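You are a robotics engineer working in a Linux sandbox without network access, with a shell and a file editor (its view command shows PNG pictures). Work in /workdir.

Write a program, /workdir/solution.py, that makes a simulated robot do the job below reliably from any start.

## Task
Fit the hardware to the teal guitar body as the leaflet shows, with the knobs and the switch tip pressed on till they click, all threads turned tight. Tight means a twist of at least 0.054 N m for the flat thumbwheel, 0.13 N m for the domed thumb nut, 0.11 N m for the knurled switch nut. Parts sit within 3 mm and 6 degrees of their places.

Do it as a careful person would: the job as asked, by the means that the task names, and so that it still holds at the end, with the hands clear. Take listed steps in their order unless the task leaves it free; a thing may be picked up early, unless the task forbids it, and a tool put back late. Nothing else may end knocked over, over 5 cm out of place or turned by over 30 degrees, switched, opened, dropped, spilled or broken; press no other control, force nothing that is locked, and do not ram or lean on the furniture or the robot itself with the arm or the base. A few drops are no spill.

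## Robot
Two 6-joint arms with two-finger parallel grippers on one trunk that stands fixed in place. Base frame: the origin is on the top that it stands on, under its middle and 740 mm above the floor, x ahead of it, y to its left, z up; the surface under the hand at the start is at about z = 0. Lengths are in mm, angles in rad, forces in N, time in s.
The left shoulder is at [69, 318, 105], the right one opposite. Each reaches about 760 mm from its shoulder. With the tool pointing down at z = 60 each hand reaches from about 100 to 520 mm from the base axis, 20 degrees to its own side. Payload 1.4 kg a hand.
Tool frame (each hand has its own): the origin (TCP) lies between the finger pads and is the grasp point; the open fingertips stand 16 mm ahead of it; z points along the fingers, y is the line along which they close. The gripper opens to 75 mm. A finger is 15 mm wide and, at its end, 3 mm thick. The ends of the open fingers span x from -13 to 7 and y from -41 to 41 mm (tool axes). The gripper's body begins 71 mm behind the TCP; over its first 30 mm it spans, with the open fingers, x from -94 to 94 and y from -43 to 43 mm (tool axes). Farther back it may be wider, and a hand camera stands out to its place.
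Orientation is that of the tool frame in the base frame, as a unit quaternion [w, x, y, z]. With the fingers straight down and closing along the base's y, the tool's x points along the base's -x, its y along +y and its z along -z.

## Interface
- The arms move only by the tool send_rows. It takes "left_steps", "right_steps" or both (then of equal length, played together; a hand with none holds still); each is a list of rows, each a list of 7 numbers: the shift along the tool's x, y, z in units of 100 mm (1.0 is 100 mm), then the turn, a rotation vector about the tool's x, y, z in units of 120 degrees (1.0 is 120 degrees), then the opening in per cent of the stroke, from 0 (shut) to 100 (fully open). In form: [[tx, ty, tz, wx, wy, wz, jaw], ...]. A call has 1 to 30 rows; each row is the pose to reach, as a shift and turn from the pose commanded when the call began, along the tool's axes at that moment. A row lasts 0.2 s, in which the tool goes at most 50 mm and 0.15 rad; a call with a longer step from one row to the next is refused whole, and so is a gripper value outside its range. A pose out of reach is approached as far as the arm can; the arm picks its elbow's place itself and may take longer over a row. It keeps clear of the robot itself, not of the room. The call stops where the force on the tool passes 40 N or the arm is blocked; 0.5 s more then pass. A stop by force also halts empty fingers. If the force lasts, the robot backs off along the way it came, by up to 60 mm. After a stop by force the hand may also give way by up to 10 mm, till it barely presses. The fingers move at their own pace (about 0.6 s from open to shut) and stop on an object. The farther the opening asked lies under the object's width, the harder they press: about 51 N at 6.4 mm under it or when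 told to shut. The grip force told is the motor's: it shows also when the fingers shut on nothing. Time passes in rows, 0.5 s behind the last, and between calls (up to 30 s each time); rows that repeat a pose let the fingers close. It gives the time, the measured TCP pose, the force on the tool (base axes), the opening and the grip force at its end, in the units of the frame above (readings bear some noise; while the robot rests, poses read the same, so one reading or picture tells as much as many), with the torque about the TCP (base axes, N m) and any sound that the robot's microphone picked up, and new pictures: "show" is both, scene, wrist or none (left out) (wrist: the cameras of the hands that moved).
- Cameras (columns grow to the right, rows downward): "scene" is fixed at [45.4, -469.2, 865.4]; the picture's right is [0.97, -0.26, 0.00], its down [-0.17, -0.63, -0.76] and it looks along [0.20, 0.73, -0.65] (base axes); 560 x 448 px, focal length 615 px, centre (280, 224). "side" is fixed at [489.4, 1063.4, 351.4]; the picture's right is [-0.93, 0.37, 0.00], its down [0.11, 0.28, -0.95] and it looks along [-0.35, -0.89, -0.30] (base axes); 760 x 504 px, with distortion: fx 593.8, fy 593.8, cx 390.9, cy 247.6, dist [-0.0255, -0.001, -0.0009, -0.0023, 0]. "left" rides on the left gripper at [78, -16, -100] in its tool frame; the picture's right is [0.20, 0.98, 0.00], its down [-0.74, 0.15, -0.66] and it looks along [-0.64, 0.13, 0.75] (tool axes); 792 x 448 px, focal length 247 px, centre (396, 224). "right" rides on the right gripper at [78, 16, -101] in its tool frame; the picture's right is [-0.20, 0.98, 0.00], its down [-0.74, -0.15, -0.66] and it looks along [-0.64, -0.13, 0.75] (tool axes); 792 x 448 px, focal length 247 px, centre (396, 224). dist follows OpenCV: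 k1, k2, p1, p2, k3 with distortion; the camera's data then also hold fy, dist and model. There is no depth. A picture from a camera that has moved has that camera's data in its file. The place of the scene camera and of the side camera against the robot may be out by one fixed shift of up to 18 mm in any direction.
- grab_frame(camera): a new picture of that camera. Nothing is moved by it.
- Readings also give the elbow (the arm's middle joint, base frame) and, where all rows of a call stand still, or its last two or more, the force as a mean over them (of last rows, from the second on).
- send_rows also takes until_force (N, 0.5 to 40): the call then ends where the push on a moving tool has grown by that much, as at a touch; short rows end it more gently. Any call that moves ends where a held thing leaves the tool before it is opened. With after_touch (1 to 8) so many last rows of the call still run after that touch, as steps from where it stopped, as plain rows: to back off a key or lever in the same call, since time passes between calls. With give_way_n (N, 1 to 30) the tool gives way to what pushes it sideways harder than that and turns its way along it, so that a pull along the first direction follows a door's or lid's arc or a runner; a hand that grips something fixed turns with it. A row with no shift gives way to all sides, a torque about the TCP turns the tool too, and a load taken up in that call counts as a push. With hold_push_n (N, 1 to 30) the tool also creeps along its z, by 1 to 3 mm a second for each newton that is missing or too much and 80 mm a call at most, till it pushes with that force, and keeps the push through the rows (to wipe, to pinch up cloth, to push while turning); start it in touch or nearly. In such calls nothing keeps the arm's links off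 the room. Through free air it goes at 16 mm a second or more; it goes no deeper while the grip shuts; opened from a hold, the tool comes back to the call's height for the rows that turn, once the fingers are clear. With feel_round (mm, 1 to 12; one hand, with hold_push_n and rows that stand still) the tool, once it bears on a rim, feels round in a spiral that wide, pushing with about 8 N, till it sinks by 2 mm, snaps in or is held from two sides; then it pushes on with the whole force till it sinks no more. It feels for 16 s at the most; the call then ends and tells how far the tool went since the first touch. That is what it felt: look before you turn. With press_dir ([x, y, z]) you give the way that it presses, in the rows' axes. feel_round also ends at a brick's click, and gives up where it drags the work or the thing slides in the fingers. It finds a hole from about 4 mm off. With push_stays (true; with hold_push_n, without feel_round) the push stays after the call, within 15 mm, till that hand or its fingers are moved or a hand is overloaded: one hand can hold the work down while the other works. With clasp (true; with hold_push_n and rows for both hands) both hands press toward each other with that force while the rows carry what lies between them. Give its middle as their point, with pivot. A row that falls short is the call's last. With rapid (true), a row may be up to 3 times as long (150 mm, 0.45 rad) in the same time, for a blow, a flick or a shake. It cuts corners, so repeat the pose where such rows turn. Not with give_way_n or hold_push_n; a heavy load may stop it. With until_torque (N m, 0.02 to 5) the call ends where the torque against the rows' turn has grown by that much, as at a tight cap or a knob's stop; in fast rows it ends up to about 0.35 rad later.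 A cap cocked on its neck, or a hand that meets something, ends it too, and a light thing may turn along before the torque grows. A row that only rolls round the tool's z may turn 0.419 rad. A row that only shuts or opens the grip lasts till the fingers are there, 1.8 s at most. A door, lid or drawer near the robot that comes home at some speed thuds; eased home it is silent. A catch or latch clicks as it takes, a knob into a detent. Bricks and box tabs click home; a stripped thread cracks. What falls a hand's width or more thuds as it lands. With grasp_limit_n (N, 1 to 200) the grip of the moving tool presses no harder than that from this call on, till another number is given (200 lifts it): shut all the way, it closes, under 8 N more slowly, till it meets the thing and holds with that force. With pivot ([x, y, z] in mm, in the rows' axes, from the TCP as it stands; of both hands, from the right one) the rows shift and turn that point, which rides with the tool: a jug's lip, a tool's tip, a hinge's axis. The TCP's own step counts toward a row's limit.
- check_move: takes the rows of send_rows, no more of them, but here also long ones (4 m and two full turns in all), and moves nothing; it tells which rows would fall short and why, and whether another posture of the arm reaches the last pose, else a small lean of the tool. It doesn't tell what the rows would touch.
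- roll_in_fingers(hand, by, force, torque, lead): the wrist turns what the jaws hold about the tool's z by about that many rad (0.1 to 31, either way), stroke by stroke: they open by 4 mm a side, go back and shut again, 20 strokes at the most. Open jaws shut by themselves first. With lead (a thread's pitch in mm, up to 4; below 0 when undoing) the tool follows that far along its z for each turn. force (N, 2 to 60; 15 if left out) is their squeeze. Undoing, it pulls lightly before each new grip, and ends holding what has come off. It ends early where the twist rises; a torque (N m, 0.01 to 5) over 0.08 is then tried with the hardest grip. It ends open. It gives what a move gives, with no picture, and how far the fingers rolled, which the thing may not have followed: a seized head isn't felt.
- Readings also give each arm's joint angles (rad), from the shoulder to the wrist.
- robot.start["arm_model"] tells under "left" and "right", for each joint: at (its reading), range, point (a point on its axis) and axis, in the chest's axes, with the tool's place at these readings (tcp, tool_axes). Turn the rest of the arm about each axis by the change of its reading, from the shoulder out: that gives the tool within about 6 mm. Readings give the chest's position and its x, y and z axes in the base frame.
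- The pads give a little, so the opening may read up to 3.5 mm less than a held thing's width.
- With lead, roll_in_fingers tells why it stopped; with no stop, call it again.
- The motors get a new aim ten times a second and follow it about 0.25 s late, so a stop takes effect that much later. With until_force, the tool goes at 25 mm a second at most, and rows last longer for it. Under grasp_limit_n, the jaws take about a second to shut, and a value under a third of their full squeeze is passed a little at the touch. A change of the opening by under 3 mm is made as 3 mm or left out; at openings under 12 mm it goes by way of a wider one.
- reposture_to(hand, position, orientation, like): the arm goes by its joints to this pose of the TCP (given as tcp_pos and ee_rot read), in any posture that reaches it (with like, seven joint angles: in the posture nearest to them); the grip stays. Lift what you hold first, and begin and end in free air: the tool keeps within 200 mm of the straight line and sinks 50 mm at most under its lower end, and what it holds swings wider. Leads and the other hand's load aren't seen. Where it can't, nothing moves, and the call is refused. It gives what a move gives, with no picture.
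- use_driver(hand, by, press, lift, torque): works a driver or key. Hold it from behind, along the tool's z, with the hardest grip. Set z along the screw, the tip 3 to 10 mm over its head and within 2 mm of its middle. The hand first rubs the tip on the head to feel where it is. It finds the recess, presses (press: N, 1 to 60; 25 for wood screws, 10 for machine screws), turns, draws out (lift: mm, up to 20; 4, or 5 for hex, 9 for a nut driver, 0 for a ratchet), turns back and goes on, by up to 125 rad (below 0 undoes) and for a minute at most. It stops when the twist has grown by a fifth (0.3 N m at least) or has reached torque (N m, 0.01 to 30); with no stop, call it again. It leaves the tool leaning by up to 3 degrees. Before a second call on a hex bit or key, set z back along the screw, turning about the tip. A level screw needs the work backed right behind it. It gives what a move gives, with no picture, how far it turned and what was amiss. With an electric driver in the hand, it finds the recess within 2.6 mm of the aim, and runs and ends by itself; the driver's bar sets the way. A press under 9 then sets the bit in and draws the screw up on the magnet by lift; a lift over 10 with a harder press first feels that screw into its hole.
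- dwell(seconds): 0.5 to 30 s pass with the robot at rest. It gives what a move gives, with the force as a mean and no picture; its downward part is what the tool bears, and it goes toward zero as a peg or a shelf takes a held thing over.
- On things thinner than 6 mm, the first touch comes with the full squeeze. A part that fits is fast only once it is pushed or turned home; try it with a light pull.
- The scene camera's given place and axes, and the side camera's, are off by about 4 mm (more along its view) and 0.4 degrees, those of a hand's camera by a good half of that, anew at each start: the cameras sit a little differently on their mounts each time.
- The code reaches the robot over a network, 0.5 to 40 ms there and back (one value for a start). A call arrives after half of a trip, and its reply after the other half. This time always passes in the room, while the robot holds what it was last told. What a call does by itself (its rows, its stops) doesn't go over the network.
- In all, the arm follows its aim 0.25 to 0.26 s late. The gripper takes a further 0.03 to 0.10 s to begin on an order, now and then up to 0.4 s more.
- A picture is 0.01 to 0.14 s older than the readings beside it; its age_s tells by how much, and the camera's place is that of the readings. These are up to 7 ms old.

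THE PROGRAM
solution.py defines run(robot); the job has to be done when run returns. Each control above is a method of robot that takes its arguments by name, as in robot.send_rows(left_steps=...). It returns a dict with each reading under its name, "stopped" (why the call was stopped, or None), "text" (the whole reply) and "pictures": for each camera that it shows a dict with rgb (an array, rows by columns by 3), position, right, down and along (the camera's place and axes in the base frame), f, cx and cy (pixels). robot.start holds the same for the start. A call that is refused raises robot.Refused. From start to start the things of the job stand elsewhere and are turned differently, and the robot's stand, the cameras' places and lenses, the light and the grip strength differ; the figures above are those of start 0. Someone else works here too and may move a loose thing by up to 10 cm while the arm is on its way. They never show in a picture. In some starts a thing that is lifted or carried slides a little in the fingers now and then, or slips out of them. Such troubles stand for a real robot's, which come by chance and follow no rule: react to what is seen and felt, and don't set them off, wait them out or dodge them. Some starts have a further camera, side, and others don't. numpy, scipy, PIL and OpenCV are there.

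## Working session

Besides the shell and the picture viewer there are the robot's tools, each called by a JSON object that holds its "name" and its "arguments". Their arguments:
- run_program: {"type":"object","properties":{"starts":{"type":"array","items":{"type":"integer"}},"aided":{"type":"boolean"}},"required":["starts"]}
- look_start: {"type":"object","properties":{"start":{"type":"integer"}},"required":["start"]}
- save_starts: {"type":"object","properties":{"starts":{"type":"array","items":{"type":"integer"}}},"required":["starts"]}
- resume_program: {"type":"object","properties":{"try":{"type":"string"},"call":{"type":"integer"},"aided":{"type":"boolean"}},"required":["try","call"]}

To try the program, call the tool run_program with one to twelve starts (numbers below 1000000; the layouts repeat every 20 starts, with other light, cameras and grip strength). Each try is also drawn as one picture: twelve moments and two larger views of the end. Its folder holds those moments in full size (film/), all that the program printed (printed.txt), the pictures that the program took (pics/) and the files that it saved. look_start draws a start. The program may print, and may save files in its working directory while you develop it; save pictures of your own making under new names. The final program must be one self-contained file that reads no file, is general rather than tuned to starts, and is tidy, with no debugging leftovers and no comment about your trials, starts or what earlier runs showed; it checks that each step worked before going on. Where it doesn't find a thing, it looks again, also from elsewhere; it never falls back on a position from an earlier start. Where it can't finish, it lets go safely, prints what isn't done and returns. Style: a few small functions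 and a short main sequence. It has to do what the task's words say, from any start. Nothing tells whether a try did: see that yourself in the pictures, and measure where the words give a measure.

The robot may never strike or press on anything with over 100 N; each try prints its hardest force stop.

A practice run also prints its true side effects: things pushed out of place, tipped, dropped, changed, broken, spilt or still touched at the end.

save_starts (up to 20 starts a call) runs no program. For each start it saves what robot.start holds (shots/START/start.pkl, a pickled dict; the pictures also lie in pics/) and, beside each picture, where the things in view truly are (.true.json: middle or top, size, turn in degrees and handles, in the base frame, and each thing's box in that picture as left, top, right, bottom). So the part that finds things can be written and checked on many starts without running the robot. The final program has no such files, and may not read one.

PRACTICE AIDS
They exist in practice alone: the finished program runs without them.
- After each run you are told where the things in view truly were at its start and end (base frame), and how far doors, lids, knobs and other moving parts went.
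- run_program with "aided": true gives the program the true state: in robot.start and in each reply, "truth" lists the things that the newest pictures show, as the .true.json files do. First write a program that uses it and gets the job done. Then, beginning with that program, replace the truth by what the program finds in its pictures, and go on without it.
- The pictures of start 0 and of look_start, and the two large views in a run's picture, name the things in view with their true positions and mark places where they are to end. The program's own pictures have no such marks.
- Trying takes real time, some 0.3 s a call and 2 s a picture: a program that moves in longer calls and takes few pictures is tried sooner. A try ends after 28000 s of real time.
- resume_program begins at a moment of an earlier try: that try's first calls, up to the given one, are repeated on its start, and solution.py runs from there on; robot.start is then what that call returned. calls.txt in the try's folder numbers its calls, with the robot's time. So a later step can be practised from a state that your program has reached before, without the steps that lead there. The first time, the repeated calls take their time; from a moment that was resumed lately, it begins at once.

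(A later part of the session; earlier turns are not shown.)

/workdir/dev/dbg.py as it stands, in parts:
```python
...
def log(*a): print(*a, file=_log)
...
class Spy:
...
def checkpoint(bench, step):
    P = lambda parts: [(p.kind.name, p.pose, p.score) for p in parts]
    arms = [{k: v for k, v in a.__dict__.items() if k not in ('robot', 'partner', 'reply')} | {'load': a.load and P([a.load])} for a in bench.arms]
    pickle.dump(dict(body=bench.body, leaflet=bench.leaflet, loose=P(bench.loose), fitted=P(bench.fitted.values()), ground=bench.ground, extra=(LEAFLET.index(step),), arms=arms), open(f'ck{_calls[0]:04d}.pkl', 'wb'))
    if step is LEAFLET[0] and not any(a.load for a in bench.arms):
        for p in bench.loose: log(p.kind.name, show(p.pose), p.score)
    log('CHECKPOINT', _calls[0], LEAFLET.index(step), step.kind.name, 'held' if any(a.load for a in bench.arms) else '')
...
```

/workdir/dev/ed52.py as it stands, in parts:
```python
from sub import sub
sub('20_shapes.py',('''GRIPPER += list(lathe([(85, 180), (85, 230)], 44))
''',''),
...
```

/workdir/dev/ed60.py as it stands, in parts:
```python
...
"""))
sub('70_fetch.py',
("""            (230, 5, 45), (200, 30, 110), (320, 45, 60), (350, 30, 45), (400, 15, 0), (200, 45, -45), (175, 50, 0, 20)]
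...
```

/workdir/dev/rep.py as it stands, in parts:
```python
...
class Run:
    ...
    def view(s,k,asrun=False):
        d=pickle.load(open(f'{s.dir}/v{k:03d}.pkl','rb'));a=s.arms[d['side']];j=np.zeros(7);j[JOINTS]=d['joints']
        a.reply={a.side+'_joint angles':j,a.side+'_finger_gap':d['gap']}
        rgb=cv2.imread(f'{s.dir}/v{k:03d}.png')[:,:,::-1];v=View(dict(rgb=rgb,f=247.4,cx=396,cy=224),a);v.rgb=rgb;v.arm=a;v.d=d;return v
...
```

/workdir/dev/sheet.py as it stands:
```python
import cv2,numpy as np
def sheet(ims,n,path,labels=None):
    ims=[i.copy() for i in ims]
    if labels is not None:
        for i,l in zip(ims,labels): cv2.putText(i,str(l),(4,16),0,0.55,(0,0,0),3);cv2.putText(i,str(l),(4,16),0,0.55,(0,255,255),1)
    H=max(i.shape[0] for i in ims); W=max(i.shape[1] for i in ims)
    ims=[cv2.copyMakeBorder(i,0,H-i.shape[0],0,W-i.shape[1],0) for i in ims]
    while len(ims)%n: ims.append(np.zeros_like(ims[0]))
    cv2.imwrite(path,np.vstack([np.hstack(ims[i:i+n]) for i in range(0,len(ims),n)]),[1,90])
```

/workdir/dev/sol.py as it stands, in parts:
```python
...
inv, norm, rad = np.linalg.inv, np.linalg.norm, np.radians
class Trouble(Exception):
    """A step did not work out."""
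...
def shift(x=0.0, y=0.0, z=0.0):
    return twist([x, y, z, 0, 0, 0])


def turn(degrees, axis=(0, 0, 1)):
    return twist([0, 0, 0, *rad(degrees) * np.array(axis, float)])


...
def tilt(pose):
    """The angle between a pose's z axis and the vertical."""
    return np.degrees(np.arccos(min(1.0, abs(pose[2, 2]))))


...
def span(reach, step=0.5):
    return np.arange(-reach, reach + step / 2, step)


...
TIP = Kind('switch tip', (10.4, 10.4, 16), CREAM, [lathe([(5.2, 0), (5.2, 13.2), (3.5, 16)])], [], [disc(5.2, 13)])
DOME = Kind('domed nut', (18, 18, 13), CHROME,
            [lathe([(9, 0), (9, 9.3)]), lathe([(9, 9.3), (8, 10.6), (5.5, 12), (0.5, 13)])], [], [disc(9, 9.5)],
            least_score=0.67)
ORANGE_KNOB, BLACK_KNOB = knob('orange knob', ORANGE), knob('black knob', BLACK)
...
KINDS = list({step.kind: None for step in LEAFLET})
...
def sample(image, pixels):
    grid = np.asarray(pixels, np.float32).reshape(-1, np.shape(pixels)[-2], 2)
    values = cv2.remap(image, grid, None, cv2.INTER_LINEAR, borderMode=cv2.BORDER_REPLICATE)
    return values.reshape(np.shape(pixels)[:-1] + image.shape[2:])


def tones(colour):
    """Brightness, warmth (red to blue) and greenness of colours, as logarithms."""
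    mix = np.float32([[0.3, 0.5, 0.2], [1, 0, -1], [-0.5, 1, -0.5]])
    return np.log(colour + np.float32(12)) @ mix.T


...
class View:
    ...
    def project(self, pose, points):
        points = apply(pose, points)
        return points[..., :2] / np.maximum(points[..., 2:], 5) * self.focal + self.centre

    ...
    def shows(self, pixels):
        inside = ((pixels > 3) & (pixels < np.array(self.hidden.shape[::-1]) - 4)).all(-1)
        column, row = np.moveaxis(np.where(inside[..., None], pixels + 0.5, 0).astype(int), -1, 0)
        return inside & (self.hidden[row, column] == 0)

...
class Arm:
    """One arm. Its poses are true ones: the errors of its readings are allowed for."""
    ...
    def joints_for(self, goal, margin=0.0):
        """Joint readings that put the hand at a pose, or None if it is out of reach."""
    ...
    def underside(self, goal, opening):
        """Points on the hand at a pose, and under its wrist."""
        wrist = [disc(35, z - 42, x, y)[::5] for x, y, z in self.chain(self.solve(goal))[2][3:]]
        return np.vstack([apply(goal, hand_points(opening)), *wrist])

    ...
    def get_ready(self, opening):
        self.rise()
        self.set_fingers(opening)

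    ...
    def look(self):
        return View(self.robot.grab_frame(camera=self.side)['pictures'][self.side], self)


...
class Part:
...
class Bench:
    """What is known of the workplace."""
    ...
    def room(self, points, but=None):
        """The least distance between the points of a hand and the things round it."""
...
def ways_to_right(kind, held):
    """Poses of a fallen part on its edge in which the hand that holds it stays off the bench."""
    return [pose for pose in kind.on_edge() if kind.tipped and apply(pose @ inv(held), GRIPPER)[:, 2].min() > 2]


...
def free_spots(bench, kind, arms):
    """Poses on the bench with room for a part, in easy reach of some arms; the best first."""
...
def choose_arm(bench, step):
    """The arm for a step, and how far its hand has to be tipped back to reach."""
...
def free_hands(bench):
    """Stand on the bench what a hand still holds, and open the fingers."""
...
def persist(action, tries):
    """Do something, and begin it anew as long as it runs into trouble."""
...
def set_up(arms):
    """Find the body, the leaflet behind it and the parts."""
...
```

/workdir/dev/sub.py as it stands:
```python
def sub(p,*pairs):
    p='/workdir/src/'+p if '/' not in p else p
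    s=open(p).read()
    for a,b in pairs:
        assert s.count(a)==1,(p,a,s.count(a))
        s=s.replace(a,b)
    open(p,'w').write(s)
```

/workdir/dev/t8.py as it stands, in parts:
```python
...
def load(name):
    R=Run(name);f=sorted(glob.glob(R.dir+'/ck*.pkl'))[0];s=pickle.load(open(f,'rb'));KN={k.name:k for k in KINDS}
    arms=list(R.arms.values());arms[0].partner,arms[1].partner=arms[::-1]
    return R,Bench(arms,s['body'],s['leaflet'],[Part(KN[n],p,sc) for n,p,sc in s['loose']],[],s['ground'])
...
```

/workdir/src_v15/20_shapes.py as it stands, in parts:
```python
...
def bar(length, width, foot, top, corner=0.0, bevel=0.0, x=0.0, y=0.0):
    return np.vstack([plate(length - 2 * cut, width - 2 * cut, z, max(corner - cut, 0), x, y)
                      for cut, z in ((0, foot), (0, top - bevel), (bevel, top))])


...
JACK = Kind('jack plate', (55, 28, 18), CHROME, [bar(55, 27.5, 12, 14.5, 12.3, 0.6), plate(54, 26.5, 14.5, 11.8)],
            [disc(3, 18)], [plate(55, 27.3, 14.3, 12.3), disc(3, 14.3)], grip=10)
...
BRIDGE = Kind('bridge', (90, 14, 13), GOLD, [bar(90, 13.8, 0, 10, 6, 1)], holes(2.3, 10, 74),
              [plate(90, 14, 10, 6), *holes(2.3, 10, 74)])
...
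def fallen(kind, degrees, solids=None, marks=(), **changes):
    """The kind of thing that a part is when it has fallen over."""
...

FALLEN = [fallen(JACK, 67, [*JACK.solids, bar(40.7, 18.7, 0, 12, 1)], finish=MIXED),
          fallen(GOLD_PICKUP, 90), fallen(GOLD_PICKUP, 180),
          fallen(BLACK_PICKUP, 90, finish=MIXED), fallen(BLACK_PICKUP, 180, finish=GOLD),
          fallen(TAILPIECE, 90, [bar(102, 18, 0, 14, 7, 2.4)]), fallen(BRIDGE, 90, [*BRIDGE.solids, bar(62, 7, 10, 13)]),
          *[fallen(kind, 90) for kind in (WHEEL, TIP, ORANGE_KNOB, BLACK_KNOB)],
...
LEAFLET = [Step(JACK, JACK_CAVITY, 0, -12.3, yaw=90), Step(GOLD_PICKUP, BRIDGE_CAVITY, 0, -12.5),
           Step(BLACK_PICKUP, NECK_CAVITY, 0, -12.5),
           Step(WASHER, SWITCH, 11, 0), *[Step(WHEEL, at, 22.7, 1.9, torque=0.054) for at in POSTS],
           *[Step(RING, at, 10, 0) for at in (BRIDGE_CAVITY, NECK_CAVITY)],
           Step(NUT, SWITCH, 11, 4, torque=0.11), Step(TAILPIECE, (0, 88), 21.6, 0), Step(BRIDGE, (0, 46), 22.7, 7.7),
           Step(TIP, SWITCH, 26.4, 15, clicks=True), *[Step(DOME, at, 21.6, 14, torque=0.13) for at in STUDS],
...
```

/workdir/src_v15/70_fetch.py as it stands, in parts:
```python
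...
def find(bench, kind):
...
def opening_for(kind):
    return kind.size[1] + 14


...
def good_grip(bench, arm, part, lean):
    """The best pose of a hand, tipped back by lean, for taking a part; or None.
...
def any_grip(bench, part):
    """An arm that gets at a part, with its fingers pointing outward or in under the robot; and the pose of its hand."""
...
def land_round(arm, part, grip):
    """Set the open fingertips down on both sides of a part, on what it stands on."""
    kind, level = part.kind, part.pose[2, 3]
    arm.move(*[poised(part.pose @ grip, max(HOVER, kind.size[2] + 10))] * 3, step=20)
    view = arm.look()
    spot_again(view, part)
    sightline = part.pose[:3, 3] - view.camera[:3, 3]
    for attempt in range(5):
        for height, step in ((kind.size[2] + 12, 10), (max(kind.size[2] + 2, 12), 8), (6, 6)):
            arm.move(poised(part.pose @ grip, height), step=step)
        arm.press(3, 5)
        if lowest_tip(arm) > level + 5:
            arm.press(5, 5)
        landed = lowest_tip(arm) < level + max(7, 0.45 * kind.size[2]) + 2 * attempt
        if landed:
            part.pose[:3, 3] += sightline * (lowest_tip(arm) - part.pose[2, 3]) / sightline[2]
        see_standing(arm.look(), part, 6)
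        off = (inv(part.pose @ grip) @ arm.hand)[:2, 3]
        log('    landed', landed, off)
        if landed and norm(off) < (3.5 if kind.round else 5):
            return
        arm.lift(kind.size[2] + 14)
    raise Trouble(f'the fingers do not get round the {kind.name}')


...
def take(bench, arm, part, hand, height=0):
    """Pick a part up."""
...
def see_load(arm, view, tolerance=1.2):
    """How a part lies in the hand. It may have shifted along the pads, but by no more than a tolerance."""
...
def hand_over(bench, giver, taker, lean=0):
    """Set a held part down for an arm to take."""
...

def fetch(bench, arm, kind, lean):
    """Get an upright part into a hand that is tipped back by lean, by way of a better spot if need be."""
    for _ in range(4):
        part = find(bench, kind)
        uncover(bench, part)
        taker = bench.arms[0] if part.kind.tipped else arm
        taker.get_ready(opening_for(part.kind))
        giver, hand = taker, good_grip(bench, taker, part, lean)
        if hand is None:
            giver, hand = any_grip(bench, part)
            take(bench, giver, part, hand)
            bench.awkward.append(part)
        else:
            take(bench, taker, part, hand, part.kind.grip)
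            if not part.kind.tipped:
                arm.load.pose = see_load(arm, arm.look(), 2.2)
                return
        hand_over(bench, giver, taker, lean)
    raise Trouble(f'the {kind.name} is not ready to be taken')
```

View /workdir/view/a.png

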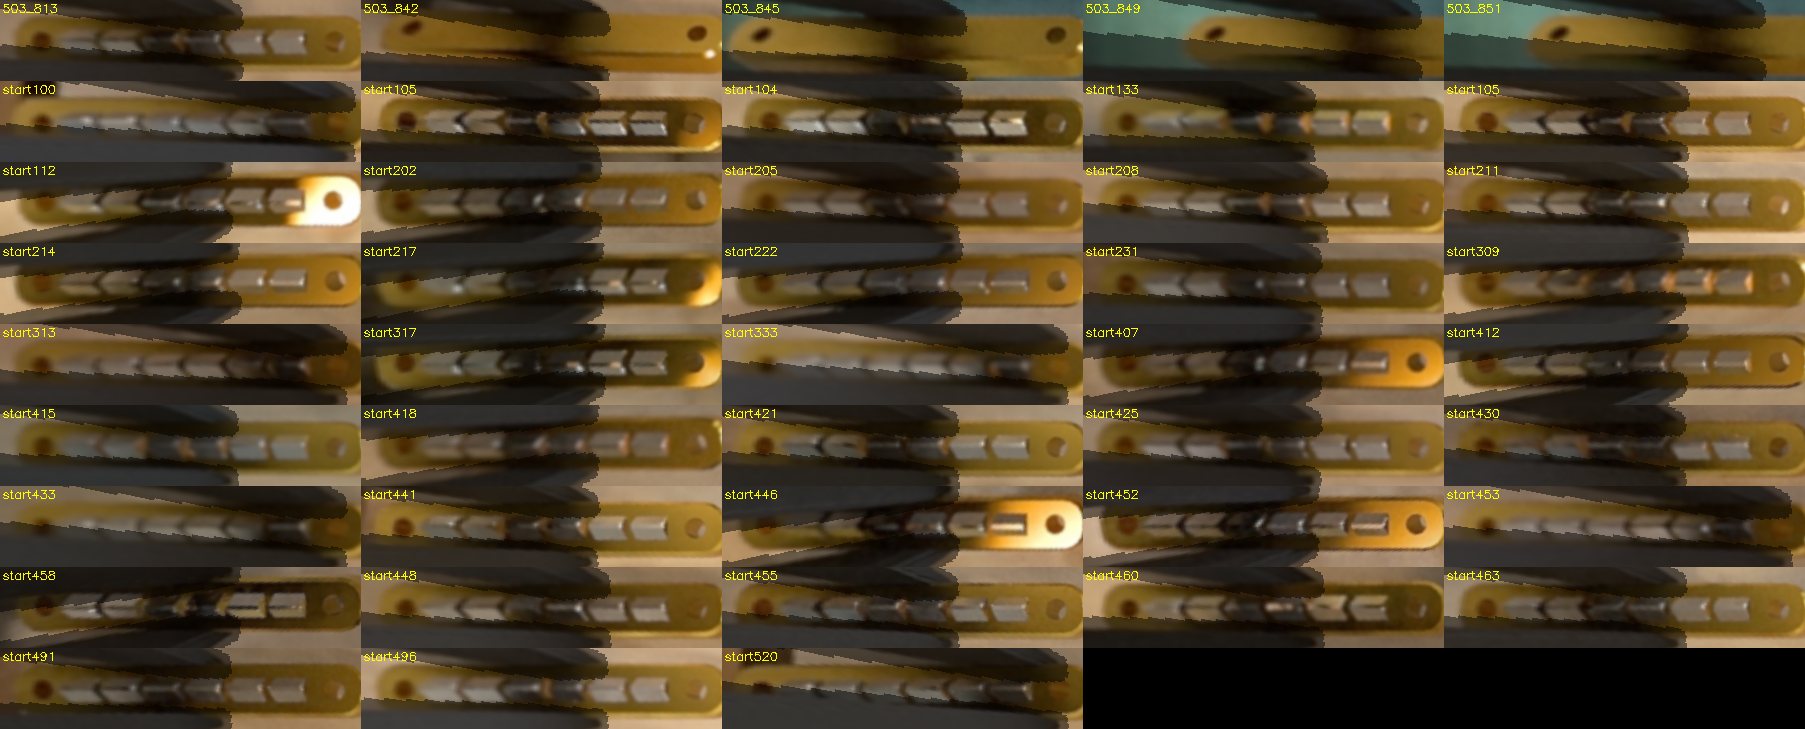

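```bash
cd /workdir/dev; cat > /tmp/sad3.py <<'E'
from rep import *
items=pickle.load(open('/tmp/sad_items.pkl','rb'))
rows=[]
for n,k,v,pose in items:
    px=v.project(pose,[(x,0,12.5) for x in span(30,1)]);ok=v.shows(px)
    t=tones(sample(v.image,px))[ok]
    t2=tones(sample(v.image,px))
    rows.append((np.median(t[:,1]),np.median(t[:,2]),np.median(t[:,1]+2*t[:,2]),np.median(t2[:,1]+2*t2[:,2]),np.percentile(t2[:,1]+2*t2[:,2],25),ok.mean(),n))
for r in rows[-5:]: print(np.round(r[:6],2),r[6])
print()
a=np.array([r[:6] for r in rows[:-4]]);print(np.percentile(a,[0,5,50,95,100],axis=0))
for r in sorted(rows[:-4],key=lambda r:-r[3])[:6]: print(np.round(r[:6],2),r[6])
E
PYTHONPATH=.:$PYTHONPATH python3 /tmp/sad3.py; grep -H "^ROUND tailpiece.*180)" ../runs/*/log.txt | cut -c1-250
```

```text
[0.35 0.02 0.39 0.39 0.34 1.  ] 503_813
[1.59 0.4  2.4  2.4  2.16 1.  ] 503_842
[1.37 0.39 2.13 2.13 2.   1.  ] 503_845
[1.38 0.36 2.1  1.9  1.03 0.75] 503_849
[1.36 0.36 2.09 1.97 1.4  0.79] 503_851

[[0.08 0.   0.14 0.14 0.08 0.9 ]
 [0.25 0.   0.27 0.27 0.22 1.  ]
 [0.4  0.03 0.46 0.46 0.36 1.  ]
 [0.55 0.05 0.64 0.64 0.47 1.  ]
 [0.6  0.06 0.65 0.65 0.5  1.  ]]
[0.51 0.05 0.65 0.65 0.49 1.  ] 053_start312
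[0.52 0.06 0.65 0.65 0.46 1.  ] 043_start112
[0.55 0.05 0.65 0.65 0.5  1.  ] 055_start437
[0.54 0.04 0.65 0.65 0.43 1.  ] 053_start307
[0.55 0.04 0.64 0.64 0.43 1.  ] 047_start105
[0.56 0.03 0.64 0.64 0.47 1.  ] 053_start332
../runs/041_start105/log.txt:ROUND tailpiece views 101 105 seen (0, array([153.04, -20.58]), 0.8) truth [('tailpiece', [152.0, -25.0, 7.0], 0), ('orange knob', [224.0, -50.0, 8.0], 180)]
```

```bash
cd /workdir/dev; cat > /tmp/ed71.py <<'E'
from sub import sub
sub('20_shapes.py',("""FALLEN = [fallen(JACK""","""SADDLED = [*BRIDGE.solids, bar(62, 7, 10, 13)]
OVERTURNED_BRIDGE = fallen(BRIDGE, 180, SADDLED)
FALLEN = [fallen(JACK"""),
("""fallen(BRIDGE, 90, [*BRIDGE.solids, bar(62, 7, 10, 13)]),""","""fallen(BRIDGE, 90, SADDLED), OVERTURNED_BRIDGE,"""))
sub('70_fetch.py',("""def fetch(bench, arm, kind, lean):""","""def check_saddles(bench, arm, view):
    \"\"\"The bridge has the same outline both ways up. Put it down again if plain gold shows in place of its saddles.\"\"\"
    middle = view.project(inv(arm.mount) @ arm.load.pose, [(x, 0, 12.5) for x in span(30, 1)])
    log('    saddles', np.median(tones(sample(view.image, middle))[:, 2]))
    if np.median(tones(sample(view.image, middle))[:, 2]) > 0.18:
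        hand_over(bench, arm, bench.arms[0])
        bench.loose[0].kind = OVERTURNED_BRIDGE
        raise Trouble('the bridge is upside down')


def fetch(bench, arm, kind, lean):"""),
("""                arm.load.pose = see_load(arm, arm.look(), 2.2)
                return
""","""                view = arm.look()
                arm.load.pose = see_load(arm, view, 2.2)
                if kind is BRIDGE:
                    check_saddles(bench, arm, view)
                return
"""))
E
PYTHONPATH=.:$PYTHONPATH python3 /tmp/ed71.py; cat > e_flip.py <<'E'
def tell(what, bench):
    log('STATE', what, [(t['centre'], t['tilt']) for t in _truth[0] or [] if 'bridge' in t['name']], [(p.kind.tipped, p.place.round(), round(float(p.score), 2)) for p in bench.loose if p.kind.name == 'bridge'])
_look_round = look_round
def look_round(bench, *a):
    _look_round(bench, *a); tell('round', bench)
def run(robot):
    robot = Spy(robot)
    arms = [Arm(robot, 'left'), Arm(robot, 'right')]
    arms[0].partner, arms[1].partner = arms[::-1]
    try:
        bench = persist(lambda: set_up(arms), 2)
        arm = arms[0]
        checkpoint(bench, LEAFLET[10])
        def topple(wrong):
            free_hands(bench)
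            part = find(bench, BRIDGE); arm.get_ready(opening_for(BRIDGE))
            if not part.kind.tipped and good_grip(bench, arm, Part(OVERTURNED_BRIDGE, part.pose), 0) is None:
                giver, hand = any_grip(bench, part); take(bench, giver, part, hand); hand_over(bench, giver, arm); part = find(bench, BRIDGE); arm.get_ready(opening_for(BRIDGE))
            if not part.kind.tipped: part.kind = OVERTURNED_BRIDGE
            else: part.pose = part.pose @ turn(180)
            hand = good_grip(bench, arm, part, 0)
            if hand is None: raise Trouble('no grip')
            take(bench, arm, part, hand, part.kind.grip); hand_over(bench, arm, arm)
        for k in range(3):
            persist(lambda: topple(k), 3)
            if any(t['tilt'] > 120 for t in _truth[0] or [] if 'bridge' in t['name']): break
        log('FLIPPED')
        def get():
            free_hands(bench)
            a, lean = choose_arm(bench, LEAFLET[10]); fetch(bench, a, BRIDGE, lean)
        persist(get, 5)
        tell('held', bench)
    except Exception: log(traceback.format_exc()); print('CRASH')
E
python3 build.py dbg.py e_flip.py
```

```text
(no output)
```

{"name": "run_program", "arguments": {"starts": [501,502,503,510], "aided": true}}

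```text
start 501: the program ran to its end; ended at 752 s after 688 calls; force stops 0; side effects: none; picture: runs/070_start501/film.png
truly, at the start (base frame, mm): open black pickup middle [122.0, 154.0, 13.0], turned -6.0 degrees; cream pickup ring middle [328.0, 217.0, 4.0], turned 0.0 degrees; covered gold pickup middle [240.0, 247.0, 13.0], turned 18.0 degrees; cream pickup ring middle [448.0, 229.0, 4.0], turned -16.0 degrees; saddle bridge middle [413.0, 403.0, 7.0], turned 0.0 degrees; tailpiece middle [463.0, 357.0, 7.0], turned 4.0 degrees; jack plate middle [372.0, 429.0, 9.0], turned -78.0 degrees; cream switch washer middle [313.0, 318.0, 2.0], turned -82.0 degrees; flat thumbwheel middle [155.0, 419.0, 3.0], turned -91.0 degrees; domed thumb nut middle [129.0, 373.0, 7.0], turned -78.0 degrees; flat thumbwheel middle [143.0, 242.0, 3.0], turned -115.0 degrees; domed thumb nut middle [169.0, 370.0, 7.0], turned -89.0 degrees; black knob middle [278.0, 366.0, 8.0], turned -89.0 degrees; black knob middle [416.0, 329.0, 8.0], turned -91.0 degrees; orange knob middle [163.0, 310.0, 8.0], turned -84.0 degrees; orange knob middle [251.0, 318.0, 8.0], turned -100.0 degrees
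truly, at the end (base frame, mm): open black pickup middle [122.0, 154.0, 13.0], turned -6.0 degrees; cream pickup ring middle [328.0, 217.0, 4.0], turned 0.0 degrees; covered gold pickup middle [240.0, 247.0, 13.0], turned 18.0 degrees; cream pickup ring middle [448.0, 229.0, 4.0], turned -16.0 degrees; saddle bridge middle [150.0, 33.0, 7.0], turned 179.0 degrees; tailpiece middle [463.0, 357.0, 7.0], turned 4.0 degrees; jack plate middle [372.0, 429.0, 9.0], turned -78.0 degrees; cream switch washer middle [313.0, 318.0, 2.0], turned -82.0 degrees; flat thumbwheel middle [155.0, 419.0, 3.0], turned -91.0 degrees; domed thumb nut middle [129.0, 373.0, 7.0], turned -78.0 degrees; flat thumbwheel middle [143.0, 242.0, 3.0], turned -115.0 degrees; domed thumb nut middle [169.0, 370.0, 7.0], turned -89.0 degrees; black knob middle [278.0, 366.0, 8.0], turned -89.0 degrees; black knob middle [416.0, 329.0, 8.0], turned -91.0 degrees; orange knob middle [163.0, 310.0, 8.0], turned -84.0 degrees; orange knob middle [251.0, 318.0, 8.0], turned -100.0 degrees
CRASH

start 502: the program ran to its end; ended at 460 s after 337 calls; force stops 0; side effects: hw bridge is still touched; picture: runs/070_start502/film.png
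truly, at the start (base frame, mm): open black pickup middle [107.0, 16.0, 13.0], turned 7.0 degrees; cream pickup ring middle [360.0, 103.0, 4.0], turned 8.0 degrees; covered gold pickup middle [171.0, 132.0, 13.0], turned 35.0 degrees; cream pickup ring middle [467.0, 128.0, 4.0], turned 1.0 degrees; saddle bridge middle [428.0, 312.0, 7.0], turned -10.0 degrees; tailpiece middle [489.0, 291.0, 7.0], turned 19.0 degrees; jack plate middle [369.0, 322.0, 9.0], turned -94.0 degrees; cream switch washer middle [249.0, 95.0, 2.0], turned -99.0 degrees; flat thumbwheel middle [256.0, 293.0, 3.0], turned -124.0 degrees; domed thumb nut middle [173.0, 299.0, 7.0], turned -105.0 degrees; flat thumbwheel middle [128.0, 264.0, 3.0], turned -80.0 degrees; domed thumb nut middle [269.0, 152.0, 7.0], turned -103.0 degrees; black knob middle [378.0, 225.0, 8.0], turned -60.0 degrees; black knob middle [304.0, 303.0, 8.0], turned -90.0 degrees; orange knob middle [125.0, 217.0, 8.0], turned -110.0 degrees; orange knob middle [235.0, 237.0, 8.0], turned -86.0 degrees
truly, at the end (base frame, mm): open black pickup middle [107.0, 16.0, 13.0], turned 7.0 degrees; cream pickup ring middle [360.0, 103.0, 4.0], turned 8.0 degrees; covered gold pickup middle [171.0, 132.0, 13.0], turned 35.0 degrees; cream pickup ring middle [467.0, 128.0, 4.0], turned 1.0 degrees; saddle bridge middle [142.0, -83.0, 35.0], turned -29.0 degrees; tailpiece middle [489.0, 291.0, 7.0], turned 19.0 degrees; jack plate middle [369.0, 322.0, 9.0], turned -94.0 degrees; cream switch washer middle [249.0, 95.0, 2.0], turned -99.0 degrees; flat thumbwheel middle [256.0, 293.0, 3.0], turned -124.0 degrees; domed thumb nut middle [173.0, 299.0, 7.0], turned -105.0 degrees; flat thumbwheel middle [128.0, 264.0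, 3.0], turned -80.0 degrees; domed thumb nut middle [269.0, 152.0, 7.0], turned -103.0 degrees; black knob middle [378.0, 225.0, 8.0], turned -60.0 degrees; black knob middle [294.0, 319.0, 8.0], turned -93.0 degrees; orange knob middle [125.0, 217.0, 8.0], turned -110.0 degrees; orange knob middle [235.0, 237.0, 8.0], turned -86.0 degrees

start 503: the program ran to its end; ended at 509 s after 417 calls; force stops 0; side effects: hw bridge is still touched; picture: runs/070_start503/film.png
truly, at the start (base frame, mm): open black pickup middle [142.0, 220.0, 13.0], turned -34.0 degrees; cream pickup ring middle [322.0, 298.0, 4.0], turned -11.0 degrees; covered gold pickup middle [234.0, 330.0, 13.0], turned 13.0 degrees; cream pickup ring middle [439.0, 328.0, 4.0], turned 15.0 degrees; saddle bridge middle [433.0, 458.0, 7.0], turned -9.0 degrees; tailpiece middle [511.0, 465.0, 7.0], turned -11.0 degrees; jack plate middle [367.0, 492.0, 9.0], turned -95.0 degrees; cream switch washer middle [322.0, 395.0, 2.0], turned -92.0 degrees; flat thumbwheel middle [266.0, 466.0, 3.0], turned -73.0 degrees; domed thumb nut middle [160.0, 531.0, 7.0], turned -57.0 degrees; flat thumbwheel middle [122.0, 448.0, 3.0], turned -66.0 degrees; domed thumb nut middle [141.0, 359.0, 7.0], turned -73.0 degrees; black knob middle [386.0, 549.0, 8.0], turned -85.0 degrees; black knob middle [322.0, 507.0, 8.0], turned -89.0 degrees; orange knob middle [153.0, 307.0, 8.0], turned -80.0 degrees; orange knob middle [167.0, 416.0, 8.0], turned -72.0 degrees
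truly, at the end (base frame, mm): open black pickup middle [142.0, 220.0, 13.0], turned -34.0 degrees; cream pickup ring middle [322.0, 298.0, 4.0], turned -11.0 degrees; covered gold pickup middle [234.0, 330.0, 13.0], turned 13.0 degrees; cream pickup ring middle [439.0, 328.0, 4.0], turned 15.0 degrees; saddle bridge middle [225.0, 420.0, 37.0], turned -59.0 degrees; tailpiece middle [511.0, 465.0, 7.0], turned -11.0 degrees; jack plate middle [367.0, 492.0, 9.0], turned -95.0 degrees; cream switch washer middle [322.0, 395.0, 2.0], turned -92.0 degrees; flat thumbwheel middle [266.0, 466.0, 3.0], turned -73.0 degrees; domed thumb nut middle [160.0, 531.0, 7.0], turned -57.0 degrees; flat thumbwheel middle [122.0, 448.0, 3.0], turned -66.0 degrees; domed thumb nut middle [141.0, 359.0, 7.0], turned -73.0 degrees; black knob middle [386.0, 549.0, 8.0], turned -85.0 degrees; black knob middle [322.0, 507.0, 8.0], turned -89.0 degrees; orange knob middle [153.0, 307.0, 8.0], turned -80.0 degrees; orange knob middle [167.0, 416.0, 8.0], turned -72.0 degrees

start 510: the program ran to its end; ended at 361 s after 309 calls; force stops 0; side effects: hw bridge is still touched; picture: runs/070_start510/film.png
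truly, at the start (base frame, mm): open black pickup middle [137.0, 215.0, 13.0], turned 4.0 degrees; cream pickup ring middle [383.0, 333.0, 4.0], turned 6.0 degrees; covered gold pickup middle [312.0, 300.0, 13.0], turned -6.0 degrees; cream pickup ring middle [469.0, 323.0, 4.0], turned -4.0 degrees; saddle bridge middle [421.0, 445.0, 7.0], turned 5.0 degrees; tailpiece middle [474.0, 486.0, 7.0], turned 15.0 degrees; jack plate middle [374.0, 470.0, 9.0], turned -89.0 degrees; cream switch washer middle [243.0, 319.0, 2.0], turned -87.0 degrees; flat thumbwheel middle [126.0, 519.0, 3.0], turned -52.0 degrees; domed thumb nut middle [170.0, 530.0, 7.0], turned -94.0 degrees; flat thumbwheel middle [127.0, 467.0, 3.0], turned -58.0 degrees; domed thumb nut middle [298.0, 371.0, 7.0], turned -106.0 degrees; black knob middle [272.0, 468.0, 8.0], turned -123.0 degrees; black knob middle [321.0, 479.0, 8.0], turned -88.0 degrees; orange knob middle [143.0, 336.0, 8.0], turned -83.0 degrees; orange knob middle [238.0, 410.0, 8.0], turned -111.0 degrees
truly, at the end (base frame, mm): open black pickup middle [137.0, 215.0, 13.0], turned 4.0 degrees; cream pickup ring middle [383.0, 333.0, 4.0], turned 6.0 degrees; covered gold pickup middle [312.0, 300.0, 13.0], turned -6.0 degrees; cream pickup ring middle [469.0, 323.0, 4.0], turned -4.0 degrees; saddle bridge middle [175.0, 46.0, 34.0], turned -153.0 degrees; tailpiece middle [474.0, 486.0, 7.0], turned 15.0 degrees; jack plate middle [374.0, 470.0, 9.0], turned -89.0 degrees; cream switch washer middle [243.0, 319.0, 2.0], turned -87.0 degrees; flat thumbwheel middle [126.0, 519.0, 3.0], turned -52.0 degrees; domed thumb nut middle [170.0, 530.0, 7.0], turned -94.0 degrees; flat thumbwheel middle [127.0, 467.0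, 3.0], turned -58.0 degrees; domed thumb nut middle [298.0, 371.0, 7.0], turned -106.0 degrees; black knob middle [272.0, 468.0, 8.0], turned -123.0 degrees; black knob middle [321.0, 479.0, 8.0], turned -88.0 degrees; orange knob middle [143.0, 336.0, 8.0], turned -83.0 degrees; orange knob middle [238.0, 410.0, 8.0], turned -111.0 degrees
```

```bash
cd /workdir; for d in runs/070_*; do echo == $d; sed -n '/CHECKPOINT/,$p' $d/log.txt | grep -v "^  #\|\[view\|body\|off \[\|cpu\|landed" | cut -c1-190; done
```

```text
== runs/070_start501
CHECKPOINT 73 10 bridge 
    spot [402.19 413.37  -1.04  -0.     0.07  91.67] score 0.86 moved [ 1.74 -2.17] 0.3917574914244568
    part [402.43 414.42   1.1    0.     0.    91.73] like 0.86
    set down [150.04  40.31   3.36   0.25  -0.51 -90.37]
    spot [150.55  39.95  -0.41   0.01  -0.07  89.48] score 0.98 moved [ 0.51 -0.37] -0.15265248005786702
    part [149.71  40.5    2.94  -0.    -0.    90.42] like 0.90
    set down [149.12  39.38   1.99  -0.21   0.01  89.91]
    spot [149.9   38.82   0.94   0.06  -0.02 -89.91] score 0.96 moved [ 0.79 -0.55] 0.18010161356815502
    part [148.82  39.37   3.18   0.    -0.   -90.05] like 0.93
    set down [150.38  36.99   2.91  -0.44  -0.95 -89.97]
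FLIPPED
    spot [150.45  37.45   1.79   0.06  -0.04 -90.06] score 0.95 moved [0.07 0.46] -0.08891154260790302
    part [150.24  38.37   2.63   0.    -0.   -90.03] like 0.93
    set down [149.28  39.39   2.01  -0.09  -0.38 -90.14]
    spot [149.48  38.8    1.94   0.05  -0.04 -90.25] score 0.95 moved [ 0.2  -0.59] -0.10587431162596772
    part [149.88  39.63   3.02   0.    -0.   -90.11] like 0.93
    set down [149.18  38.44   2.38  -0.34  -0.66 -89.97]
    spot [149.78  38.17   2.1    0.06  -0.05 -89.92] score 0.95 moved [ 0.61 -0.26] 0.058282498539057315
    part [149.16  38.37   3.08   0.    -0.   -90.  ] like 0.92
    set down [149.32  40.     2.59  -0.2   -0.5  -89.86]
    spot [150.04  39.02   1.96   0.08  -0.03 -89.78] score 0.96 moved [ 0.71 -0.98] 0.08057126766328793
    part [148.95  39.33   3.24   0.    -0.   -89.58] like 0.93
    set down [148.83  39.06   2.61  -0.21  -0.39 -89.97]
TROUBLE the bridge is not ready to be taken
    spot [149.25  39.73   2.3    0.07  -0.04 -90.08] score 0.95 moved [0.42 0.67] -0.10397462422881176
    part [149.17  41.01   2.59   0.    -0.   -90.06] like 0.92
    set down [149.25  38.73   1.35  -0.14  -0.17 -89.97]
    spot [150.26  39.07   2.15   0.06  -0.04 -89.83] score 0.95 moved [1.02 0.34] 0.14668859886158714
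    part [148.63  39.03   3.34   0.    -0.   -90.09] like 0.92
    set down [149.89  38.62   3.    -0.29  -0.87 -89.97]
    spot [149.22  38.85   2.35   0.06  -0.05 -90.33] score 0.94 moved [-0.67  0.22] -0.3540159675962258
    part [149.12  39.61   2.85   0.    -0.   -90.16] like 0.93
    set down [149.45  38.69   2.2   -0.34  -0.39 -89.86]
    spot [149.75  39.94   2.14   0.07  -0.06 -89.78] score 0.94 moved [0.31 1.25] 0.07881005288189158
    part [149.55  40.19   3.17   0.    -0.   -88.77] like 0.90
    set down [149.55  36.94   3.5   -0.62  -0.75 -90.26]
TROUBLE the bridge is not ready to be taken
    spot [150.44  37.29   2.37   0.06  -0.05 -90.19] score 0.94 moved [0.89 0.35] 0.07244648824776334
    part [149.33  37.43   3.1    0.    -0.   -90.43] like 0.92
    set down [148.86  39.47   2.    -0.16  -0.36 -89.97]
    spot [149.89  38.81   2.43   0.06  -0.05 -89.86] score 0.93 moved [ 1.03 -0.66] 0.11666627945861308
    part [149.17  39.16   3.23   0.    -0.   -89.89] like 0.93
    set down [149.15  37.3    3.26  -0.37  -0.49 -89.86]
    spot [150.05  37.36   2.43   0.06  -0.06 -89.59] score 0.93 moved [0.9  0.07] 0.27192494153744917
    part [149.37  38.25   2.63   0.    -0.   -89.74] like 0.92
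    set down [148.16  40.53   1.93   0.06   0.13 -90.09]
    spot [148.87  40.57   2.07   0.07  -0.04 -90.06] score 0.95 moved [0.71 0.04] 0.025748489469293645
    part [148.4   40.78   2.97   0.    -0.   -90.4 ] like 0.92
    set down [149.23  39.06   1.6   -0.23  -0.15 -89.74]
TROUBLE the bridge is not ready to be taken
    spot [150.35  40.     2.19   0.06  -0.05 -89.71] score 0.93 moved [1.13 0.94] 0.0328169142398167
    part [148.81  40.54   2.84   0.    -0.   -89.98] like 0.92
    set down [149.92  39.8    2.03  -0.03  -0.3  -89.91]
    spot [152.13  42.05   1.91   0.08  -0.02 -90.65] score 0.92 moved [2.21 2.26] -0.7325303920635804
    part [152.62  39.29   2.96   0.    -0.   -89.98] like 0.88
    set down [149.42  38.79   2.54  -0.21  -0.61 -90.26]
    spot [149.8   39.58   2.25   0.06  -0.05 -90.42] score 0.91 moved [0.37 0.79] -0.15629652662971694
    part [149.65  39.62   3.11   0.    -0.   -90.21] like 0.93
    set down [148.4   39.46   2.59   0.05  -0.28 -90.09]
    spot [148.73  39.83   2.23   0.07  -0.06 -90.11] score 0.93 moved [0.33 0.37] -0.0257682693252832
    part [148.18  40.72   2.77   0.    -0.   -90.13] like 0.93
    set down [150.26  36.82   2.95  -0.47  -0.87 -89.97]
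TROUBLE the bridge is not ready to be taken
    spot [150.72  36.55   2.37   0.05  -0.04 -89.97] score 0.94 moved [ 0.46 -0.27] 0.0030860584276553027
    part [149.8   36.75   2.89   0.    -0.   -90.09] like 0.93
    set down [150.68  39.06   2.19  -0.29  -0.37 -89.97]
    spot [151.27  39.33   2.28   0.05  -0.04 -89.84] score 0.95 moved [0.59 0.27] 0.1308813340568662
    part [150.2   39.44   3.03   0.    -0.   -90.02] like 0.93
    set down [148.92  38.14   2.68  -0.26  -0.46 -89.86]
    spot [149.77  39.04   2.17   0.07  -0.05 -89.73] score 0.94 moved [0.84 0.89] 0.13119767954371753
    part [149.29  39.49   3.21   0.    -0.   -89.91] like 0.93
    set down [148.99  37.96   2.94  -0.33  -0.54 -89.97]
    spot [149.24  37.7    2.34   0.06  -0.05 -90.23] score 0.95 moved [ 0.24 -0.26] -0.25875708798032804
    part [149.05  38.04   3.11   0.    -0.   -90.33] like 0.93
    set down [150.81  38.5    2.9   -0.33  -0.88 -89.86]
TROUBLE the bridge is not ready to be taken
Traceback (most recent call last):
  File "solution.py", line 1799, in run
    persist(get, 5)
    ~~~~~~~^^^^^^^^
  File "solution.py", line 1673, in persist
    raise Lost(reason)
<run_path>.Lost: the bridge is not ready to be taken

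== runs/070_start502
CHECKPOINT 74 10 bridge 
    spot [421.32 312.7   -1.01  -0.04  -0.07  78.82] score 0.91 moved [-0.66 -0.29] 0.11098408310600405
    part [421.82 313.62  -0.36  -0.    -0.    78.88] like 0.88
    set down [ 292.56  218.45    4.63   21.63  -78.39 -131.19]
    dropped [(0, 297.0, 216.0, -1.0, 0.94), (0, 296.0, 218.0, -1.0, 0.94), (0, 296.0, 217.0, -0.0, 0.94), (90, 296.0, 218.0, -0.0, 0.79), (90, 295.0, 218.0, -0.0, 0.82), (180, 297.0, 221.0, 
STATE round [([307.0, 216.0, 7.0], 0)] [(0, array([297., 216.]), 0.94)]
    spot [292.85 215.03  -0.73   0.03   0.04  27.17] score 0.85 moved [-3.93 -1.43] -0.5203538153818954
    part [292.45 212.87  -1.05   0.     0.    27.65] like 0.78
    set down [332.99 220.63   6.5   56.99 -32.31 -54.01]
    dropped [(0, 340.0, 220.0, -1.0, 0.94), (0, 340.0, 219.0, -1.0, 0.94), (0, 340.0, 219.0, -1.0, 0.94), (0, 340.0, 220.0, -1.0, 0.94), (0, 340.0, 219.0, -1.0, 0.94), (90, 340.0, 219.0, -1.
STATE round [([348.0, 218.0, 7.0], 0)] [(0, array([340., 220.]), 0.94)]
    spot [339.47 220.85  -0.9    0.04  -0.02 120.28] score 0.89 moved [-0.14  1.07] -0.09154224996630944
    part [340.12 217.96  -0.92  -0.     0.   120.66] like 0.45
    set down [171.34  -1.52   2.2   -0.4   -0.19  60.16]
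    spot [170.38  -1.02  -1.52   0.    -0.05  60.21] score 0.97 moved [-0.96  0.5 ] 0.046433415535148015
    part [171.55   0.38   1.33  -0.    -0.    60.67] like 0.87
    set down [168.88  -0.27   0.6   -0.42   0.1   59.71]
FLIPPED
    spot [168.45  -0.23  -0.42  -0.05  -0.04  59.83] score 0.96 moved [-0.43  0.03] 0.12798744520065952
    part [168.46   0.21   1.57  -0.    -0.    60.19] like 0.89
    set down [170.58  -2.24   0.99  -0.81  -0.01  59.88]
    spot [170.45  -1.26   0.26  -0.05  -0.03  60.11] score 0.93 moved [-0.14  0.98] 0.2310899431384712
    part [170.74  -0.98   1.11  -0.    -0.    60.48] like 0.89
    set down [ 311.84  238.6     5.32   21.3   -77.95 -130.78]
    dropped [(90, 310.0, 244.0, 0.0, 0.82)]
STATE round [([320.0, 242.0, 7.0], 90)] [(90, array([310., 244.]), 0.82)]
    spot [311.65 241.93   0.62   0.08   0.01  29.12] score 0.76 moved [ 1.43 -2.29] -0.46631479922510266
    part [312.1  242.74  -1.02   0.     0.    29.64] like 0.79
    set down [312.2  219.82   3.99  52.66 -30.02 -55.42]
    dropped [(0, 305.0, 219.0, -0.0, 0.96), (0, 306.0, 218.0, -1.0, 0.95), (0, 303.0, 219.0, -0.0, 0.94), (0, 304.0, 219.0, -1.0, 0.94), (0, 304.0, 218.0, -1.0, 0.94), (90, 303.0, 218.0, -0.
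STATE round [([313.0, 217.0, 7.0], 0)] [(0, array([305., 219.]), 0.96)]
    spot [304.98 217.97  -0.66   0.04  -0.01 120.73] score 0.91 moved [-0.03 -0.7 ] 0.2912192131519049
    part [305.99 217.76  -0.61  -0.    -0.   120.82] like 0.82
    set down [129.9  -82.14   2.69  -1.19  -0.08  59.94]
TROUBLE the bridge is not ready to be taken
    spot [132.73 -76.5   -0.24  -0.    -0.01  59.32] score 0.74 moved [2.82 5.64] -0.6201883297660515
    part [130.65 -77.47   4.69  -0.    -0.    59.18] like 0.92
    held [-2.41  0.   -0.04] [-2.25 -0.07 -0.04 -0.   -0.08  0.52] like 0.83 sup 0.73
    saddles 0.0314672
STATE held [([142.0, -83.0, 35.0], 1)] []
== runs/070_start503
CHECKPOINT 73 10 bridge 
    spot [ 453.56  438.33   -1.15   -0.08    0.01 -101.57] score 0.96 moved [ 1.24 -1.28] -0.21069829601563583
    part [ 452.75  438.71    1.27   -0.      0.   -100.76] like 0.86
    set down [168.72  40.54   1.38  -0.32   0.05 120.13]
    spot [169.49  39.14  -0.52   0.02  -0.1  120.65] score 0.97 moved [ 0.77 -1.4 ] 0.5181242649828164
    part [167.01  41.82   2.19   0.     0.   -58.13] like 0.81
    set down [169.52  39.85   1.35   0.15   0.05 -60.27]
    spot [170.99  36.44   0.53   0.02  -0.07 120.18] score 0.97 moved [ 1.47 -3.41] 0.45043555569939997
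    part [168.39  39.5    2.1    0.    -0.   121.23] like 0.86
    set down [170.99  38.61   1.84  -0.55   0.43 120.25]
FLIPPED
    spot [171.11  36.13   0.92   0.    -0.08 120.28] score 0.96 moved [ 0.12 -2.49] 0.03403274748369256
    part [170.92  36.9    2.34  -0.    -0.   120.43] like 0.83
    set down [168.82  40.16   1.42  -0.32   0.18 119.85]
    spot [169.06  39.48   1.17  -0.01  -0.08 120.05] score 0.95 moved [ 0.25 -0.68] 0.20023182595105027
    part [167.24  41.48   2.24   0.    -0.   121.42] like 0.86
    set down [169.91  40.6    1.82   0.01  -0.04 120.13]
    spot [170.11  38.66   1.58  -0.03  -0.06 120.31] score 0.93 moved [ 0.2  -1.94] 0.17420106334533614
    part [170.26  38.58   2.25  -0.    -0.   120.68] like 0.83
    set down [169.51  38.97   1.77  -0.7    0.45 119.73]
    spot [168.53  38.55   1.44  -0.01  -0.07 120.03] score 0.95 moved [-0.97 -0.43] 0.2983484687985225
    part [168.5   39.     1.94  -0.    -0.   120.23] like 0.84
    set down [170.18  40.49   1.29  -0.64   0.3  120.07]
TROUBLE the bridge is not ready to be taken
    spot [168.89  39.84   1.24  -0.    -0.07 120.39] score 0.95 moved [-1.29 -0.64] 0.31435774226063984
    part [169.12  40.12   2.56  -0.    -0.   120.53] like 0.86
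    set down [168.99  39.06   1.74  -0.46   0.58 120.24]
    spot [166.58  42.27   1.44  -0.02  -0.08 120.77] score 0.92 moved [-2.41  3.21] 0.5184222205633233
    part [167.46  39.75   2.64  -0.    -0.   120.86] like 0.83
    set down [169.41  38.58   2.51  -0.76   0.64 120.01]
    spot [168.09  38.23   1.83  -0.03  -0.07 120.14] score 0.92 moved [-1.32 -0.35] 0.12048945063530425
    part [168.38  38.46   2.06  -0.    -0.   120.47] like 0.84
    set down [169.4   39.82   1.58   0.16   0.32 120.02]
    spot [167.13  42.56   1.38  -0.    -0.08 120.72] score 0.92 moved [-2.26  2.73] 0.7029878910961855
    part [166.54  42.03   2.32   0.    -0.   121.58] like 0.81
TROUBLE the left hand stopped in row 1 (left hand): the held thing left the tool; the commanded pose is now the measured one
    dropped [(90, 163.0, 39.0, 2.0, 0.86), (90, 166.0, 36.0, 2.0, 0.85), (90, 167.0, 38.0, 2.0, 0.85), (90, 163.0, 40.0, 2.0, 0.77), (180, 163.0, 37.0, 2.0, 0.79), (90, 167.0, 38.0, 2.0, 0.6
STATE round [([159.0, 44.0, 7.0], 90)] [(90, array([163.,  39.]), 0.86)]
    spot [163.98  35.88   1.62  -0.05  -0.08 108.14] score 0.85 moved [ 0.96 -3.24] -0.12561472691750453
    part [162.01  35.39   2.57   0.    -0.   107.97] like 0.80
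    set down [ 249.77  398.52    7.16   19.07  -73.   -133.18]
    dropped [(0, 244.0, 410.0, 2.0, 0.96), (0, 243.0, 410.0, 2.0, 0.96), (0, 243.0, 411.0, 2.0, 0.96), (0, 243.0, 410.0, 2.0, 0.96), (90, 243.0, 410.0, 2.0, 0.83), (90, 242.0, 412.0, 2.0, 0.
STATE round [([227.0, 420.0, 7.0], 0)] [(0, array([244., 410.]), 0.96)]
    spot [244.05 410.47   1.03   0.06   0.07  28.57] score 0.96 moved [0.49 0.01] -0.5175073384036892
    part [244.34 410.53   1.47   0.     0.    28.8 ] like 0.93
    held [ 1.01  0.   -0.05] [ 1.13 -0.32 -0.05 -0.   -0.27  0.23] like 0.74 sup 0.88
    saddles 0.026272655
STATE held [([225.0, 420.0, 37.0], 0)] []
== runs/070_start510
CHECKPOINT 75 10 bridge 
    spot [425.29 435.06  -0.89   0.07   0.08  93.97] score 0.90 moved [ 2.79 -1.58] 0.40154378476033514
    part [425.89 434.    -1.03   0.     0.    94.39] like 0.89
    set down [170.47  37.91   2.34  -0.2   -0.96 -60.21]
    spot [170.12  37.22  -1.25   0.03  -0.05 119.86] score 0.96 moved [-0.35 -0.69] 0.0780466817790142
    part [168.91  36.75   2.97  -0.    -0.   119.68] like 0.84
    set down [169.61  39.73   1.85  -0.7    0.33 120.3 ]
    spot [169.93  40.1    0.09   0.07   0.02 -59.4 ] score 0.96 moved [0.32 0.37] 0.3044372769655297
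    part [168.82  39.8    3.09   0.    -0.   -59.23] like 0.84
    set down [169.48  39.52   2.7   -0.45  -0.62 -59.87]
FLIPPED
    spot [170.02  39.41   1.27   0.06   0.02 -59.42] score 0.96 moved [ 0.54 -0.12] 0.4523923105790857
    part [168.54  39.21   2.92   0.    -0.   -59.41] like 0.85
    set down [168.01  40.57   1.86   0.01  -0.54 -60.16]
    spot [167.94  40.39   1.65   0.06   0.01 -60.12] score 0.96 moved [-0.07 -0.17] 0.04424497331967814
    part [167.52  40.64   3.19   0.    -0.   -60.03] like 0.83
    set down [168.44  39.52   2.26  -0.24  -0.15 -59.82]
    spot [168.03  39.84   2.11   0.06  -0.02 -59.59] score 0.93 moved [-0.41  0.32] 0.22304209323031898
    part [166.45  41.44   3.35   0.     0.   -58.19] like 0.84
    set down [171.12  40.89   1.96   0.15   0.06 -60.22]
    spot [170.17  40.17   2.06   0.07   0.02 -59.9 ] score 0.91 moved [-0.95 -0.72] 0.3131058332051282
    part [169.92  40.49   2.83   0.     0.   -58.93] like 0.85
TROUBLE the left hand stopped in row 4 (left hand): the held thing left the tool; the commanded pose is now the measured one
    dropped [(0, 174.0, 38.0, 3.0, 0.96), (0, 173.0, 39.0, 3.0, 0.96), (0, 175.0, 39.0, 2.0, 0.96), (0, 174.0, 39.0, 3.0, 0.96), (0, 175.0, 39.0, 3.0, 0.96), (90, 173.0, 39.0, 3.0, 0.86), (9
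STATE round [([176.0, 44.0, 7.0], 0)] [(0, array([174.,  38.]), 0.96)]
    spot [173.78  37.83   2.87  -0.     0.   115.92] score 0.96 moved [-0.2  -0.18] 0.5649319608141923
    part [173.39  37.99   2.57   0.    -0.   116.05] like 0.93
    held [ 0.01  0.   -0.03] [ -0.17  -0.02  -0.03  -0.11  -0.   179.9 ] like 0.94 sup 0.81
    saddles 0.048176527
STATE held [([175.0, 46.0, 34.0], 1)] []
```

```bash
cd /workdir/dev; cat > /tmp/edge.py <<'E'
from rep import *
KN={k.name:k for k in KINDS}
for run in ('070_start501','070_start502','070_start503','070_start510'):
    R=Run(run);s=pickle.load(open(sorted(glob.glob(R.dir+'/ck*.pkl'))[0],'rb'))
    arms=[R.arms['left'],R.arms['right']];arms[0].partner,arms[1].partner=arms[::-1]
    loose=[Part(KN[n],p,sc) for n,p,sc in s['loose'] if n!='bridge']
    bench=Bench(arms,s['body'],s['leaflet'],loose,{},s['ground']);arm=arms[0]
    for tag,ls in (('full',loose),('late',[p for p in loose if p.kind in (TIP,DOME,ORANGE_KNOB,BLACK_KNOB)])):
      bench.loose=ls
      kind=OVERTURNED_BRIDGE
      spots=free_spots(bench,kind,(arm,arm))
      for roll in (0,180):
        held=shift(z=-5.5)@turn(roll)
        for st in ways_to_right(kind,held):
            a=b=0
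            for pose in spots[::3]:
                hand=pose@st@inv(held)
                if arm.joints_for(hand) is not None:
                    a+=1;b+=bench.room(arm.underside(hand,opening_for(kind)))>8
            print(run,tag,len(spots[::3]),roll,round(tilt(st)),a,b)
E
time PYTHONPATH=.:$PYTHONPATH python3 /tmp/edge.py
```

```text
070_start501 full 96 0 61 24 9
070_start501 full 96 180 61 15 1
070_start501 late 354 0 61 95 37
070_start501 late 354 180 61 93 41
070_start502 full 74 0 61 23 3
070_start502 full 74 180 61 12 0
070_start502 late 330 0 61 86 24
070_start502 late 330 180 61 94 31
070_start503 full 108 0 61 27 15
070_start503 full 108 180 61 27 2
070_start503 late 414 0 61 107 54
070_start503 late 414 180 61 122 59
070_start510 full 91 0 61 32 20
070_start510 full 91 180 61 28 1
070_start510 late 288 0 61 88 32
070_start510 late 288 180 61 95 27
real	0m42.869s
user	0m42.543s
sys	0m0.257s
```

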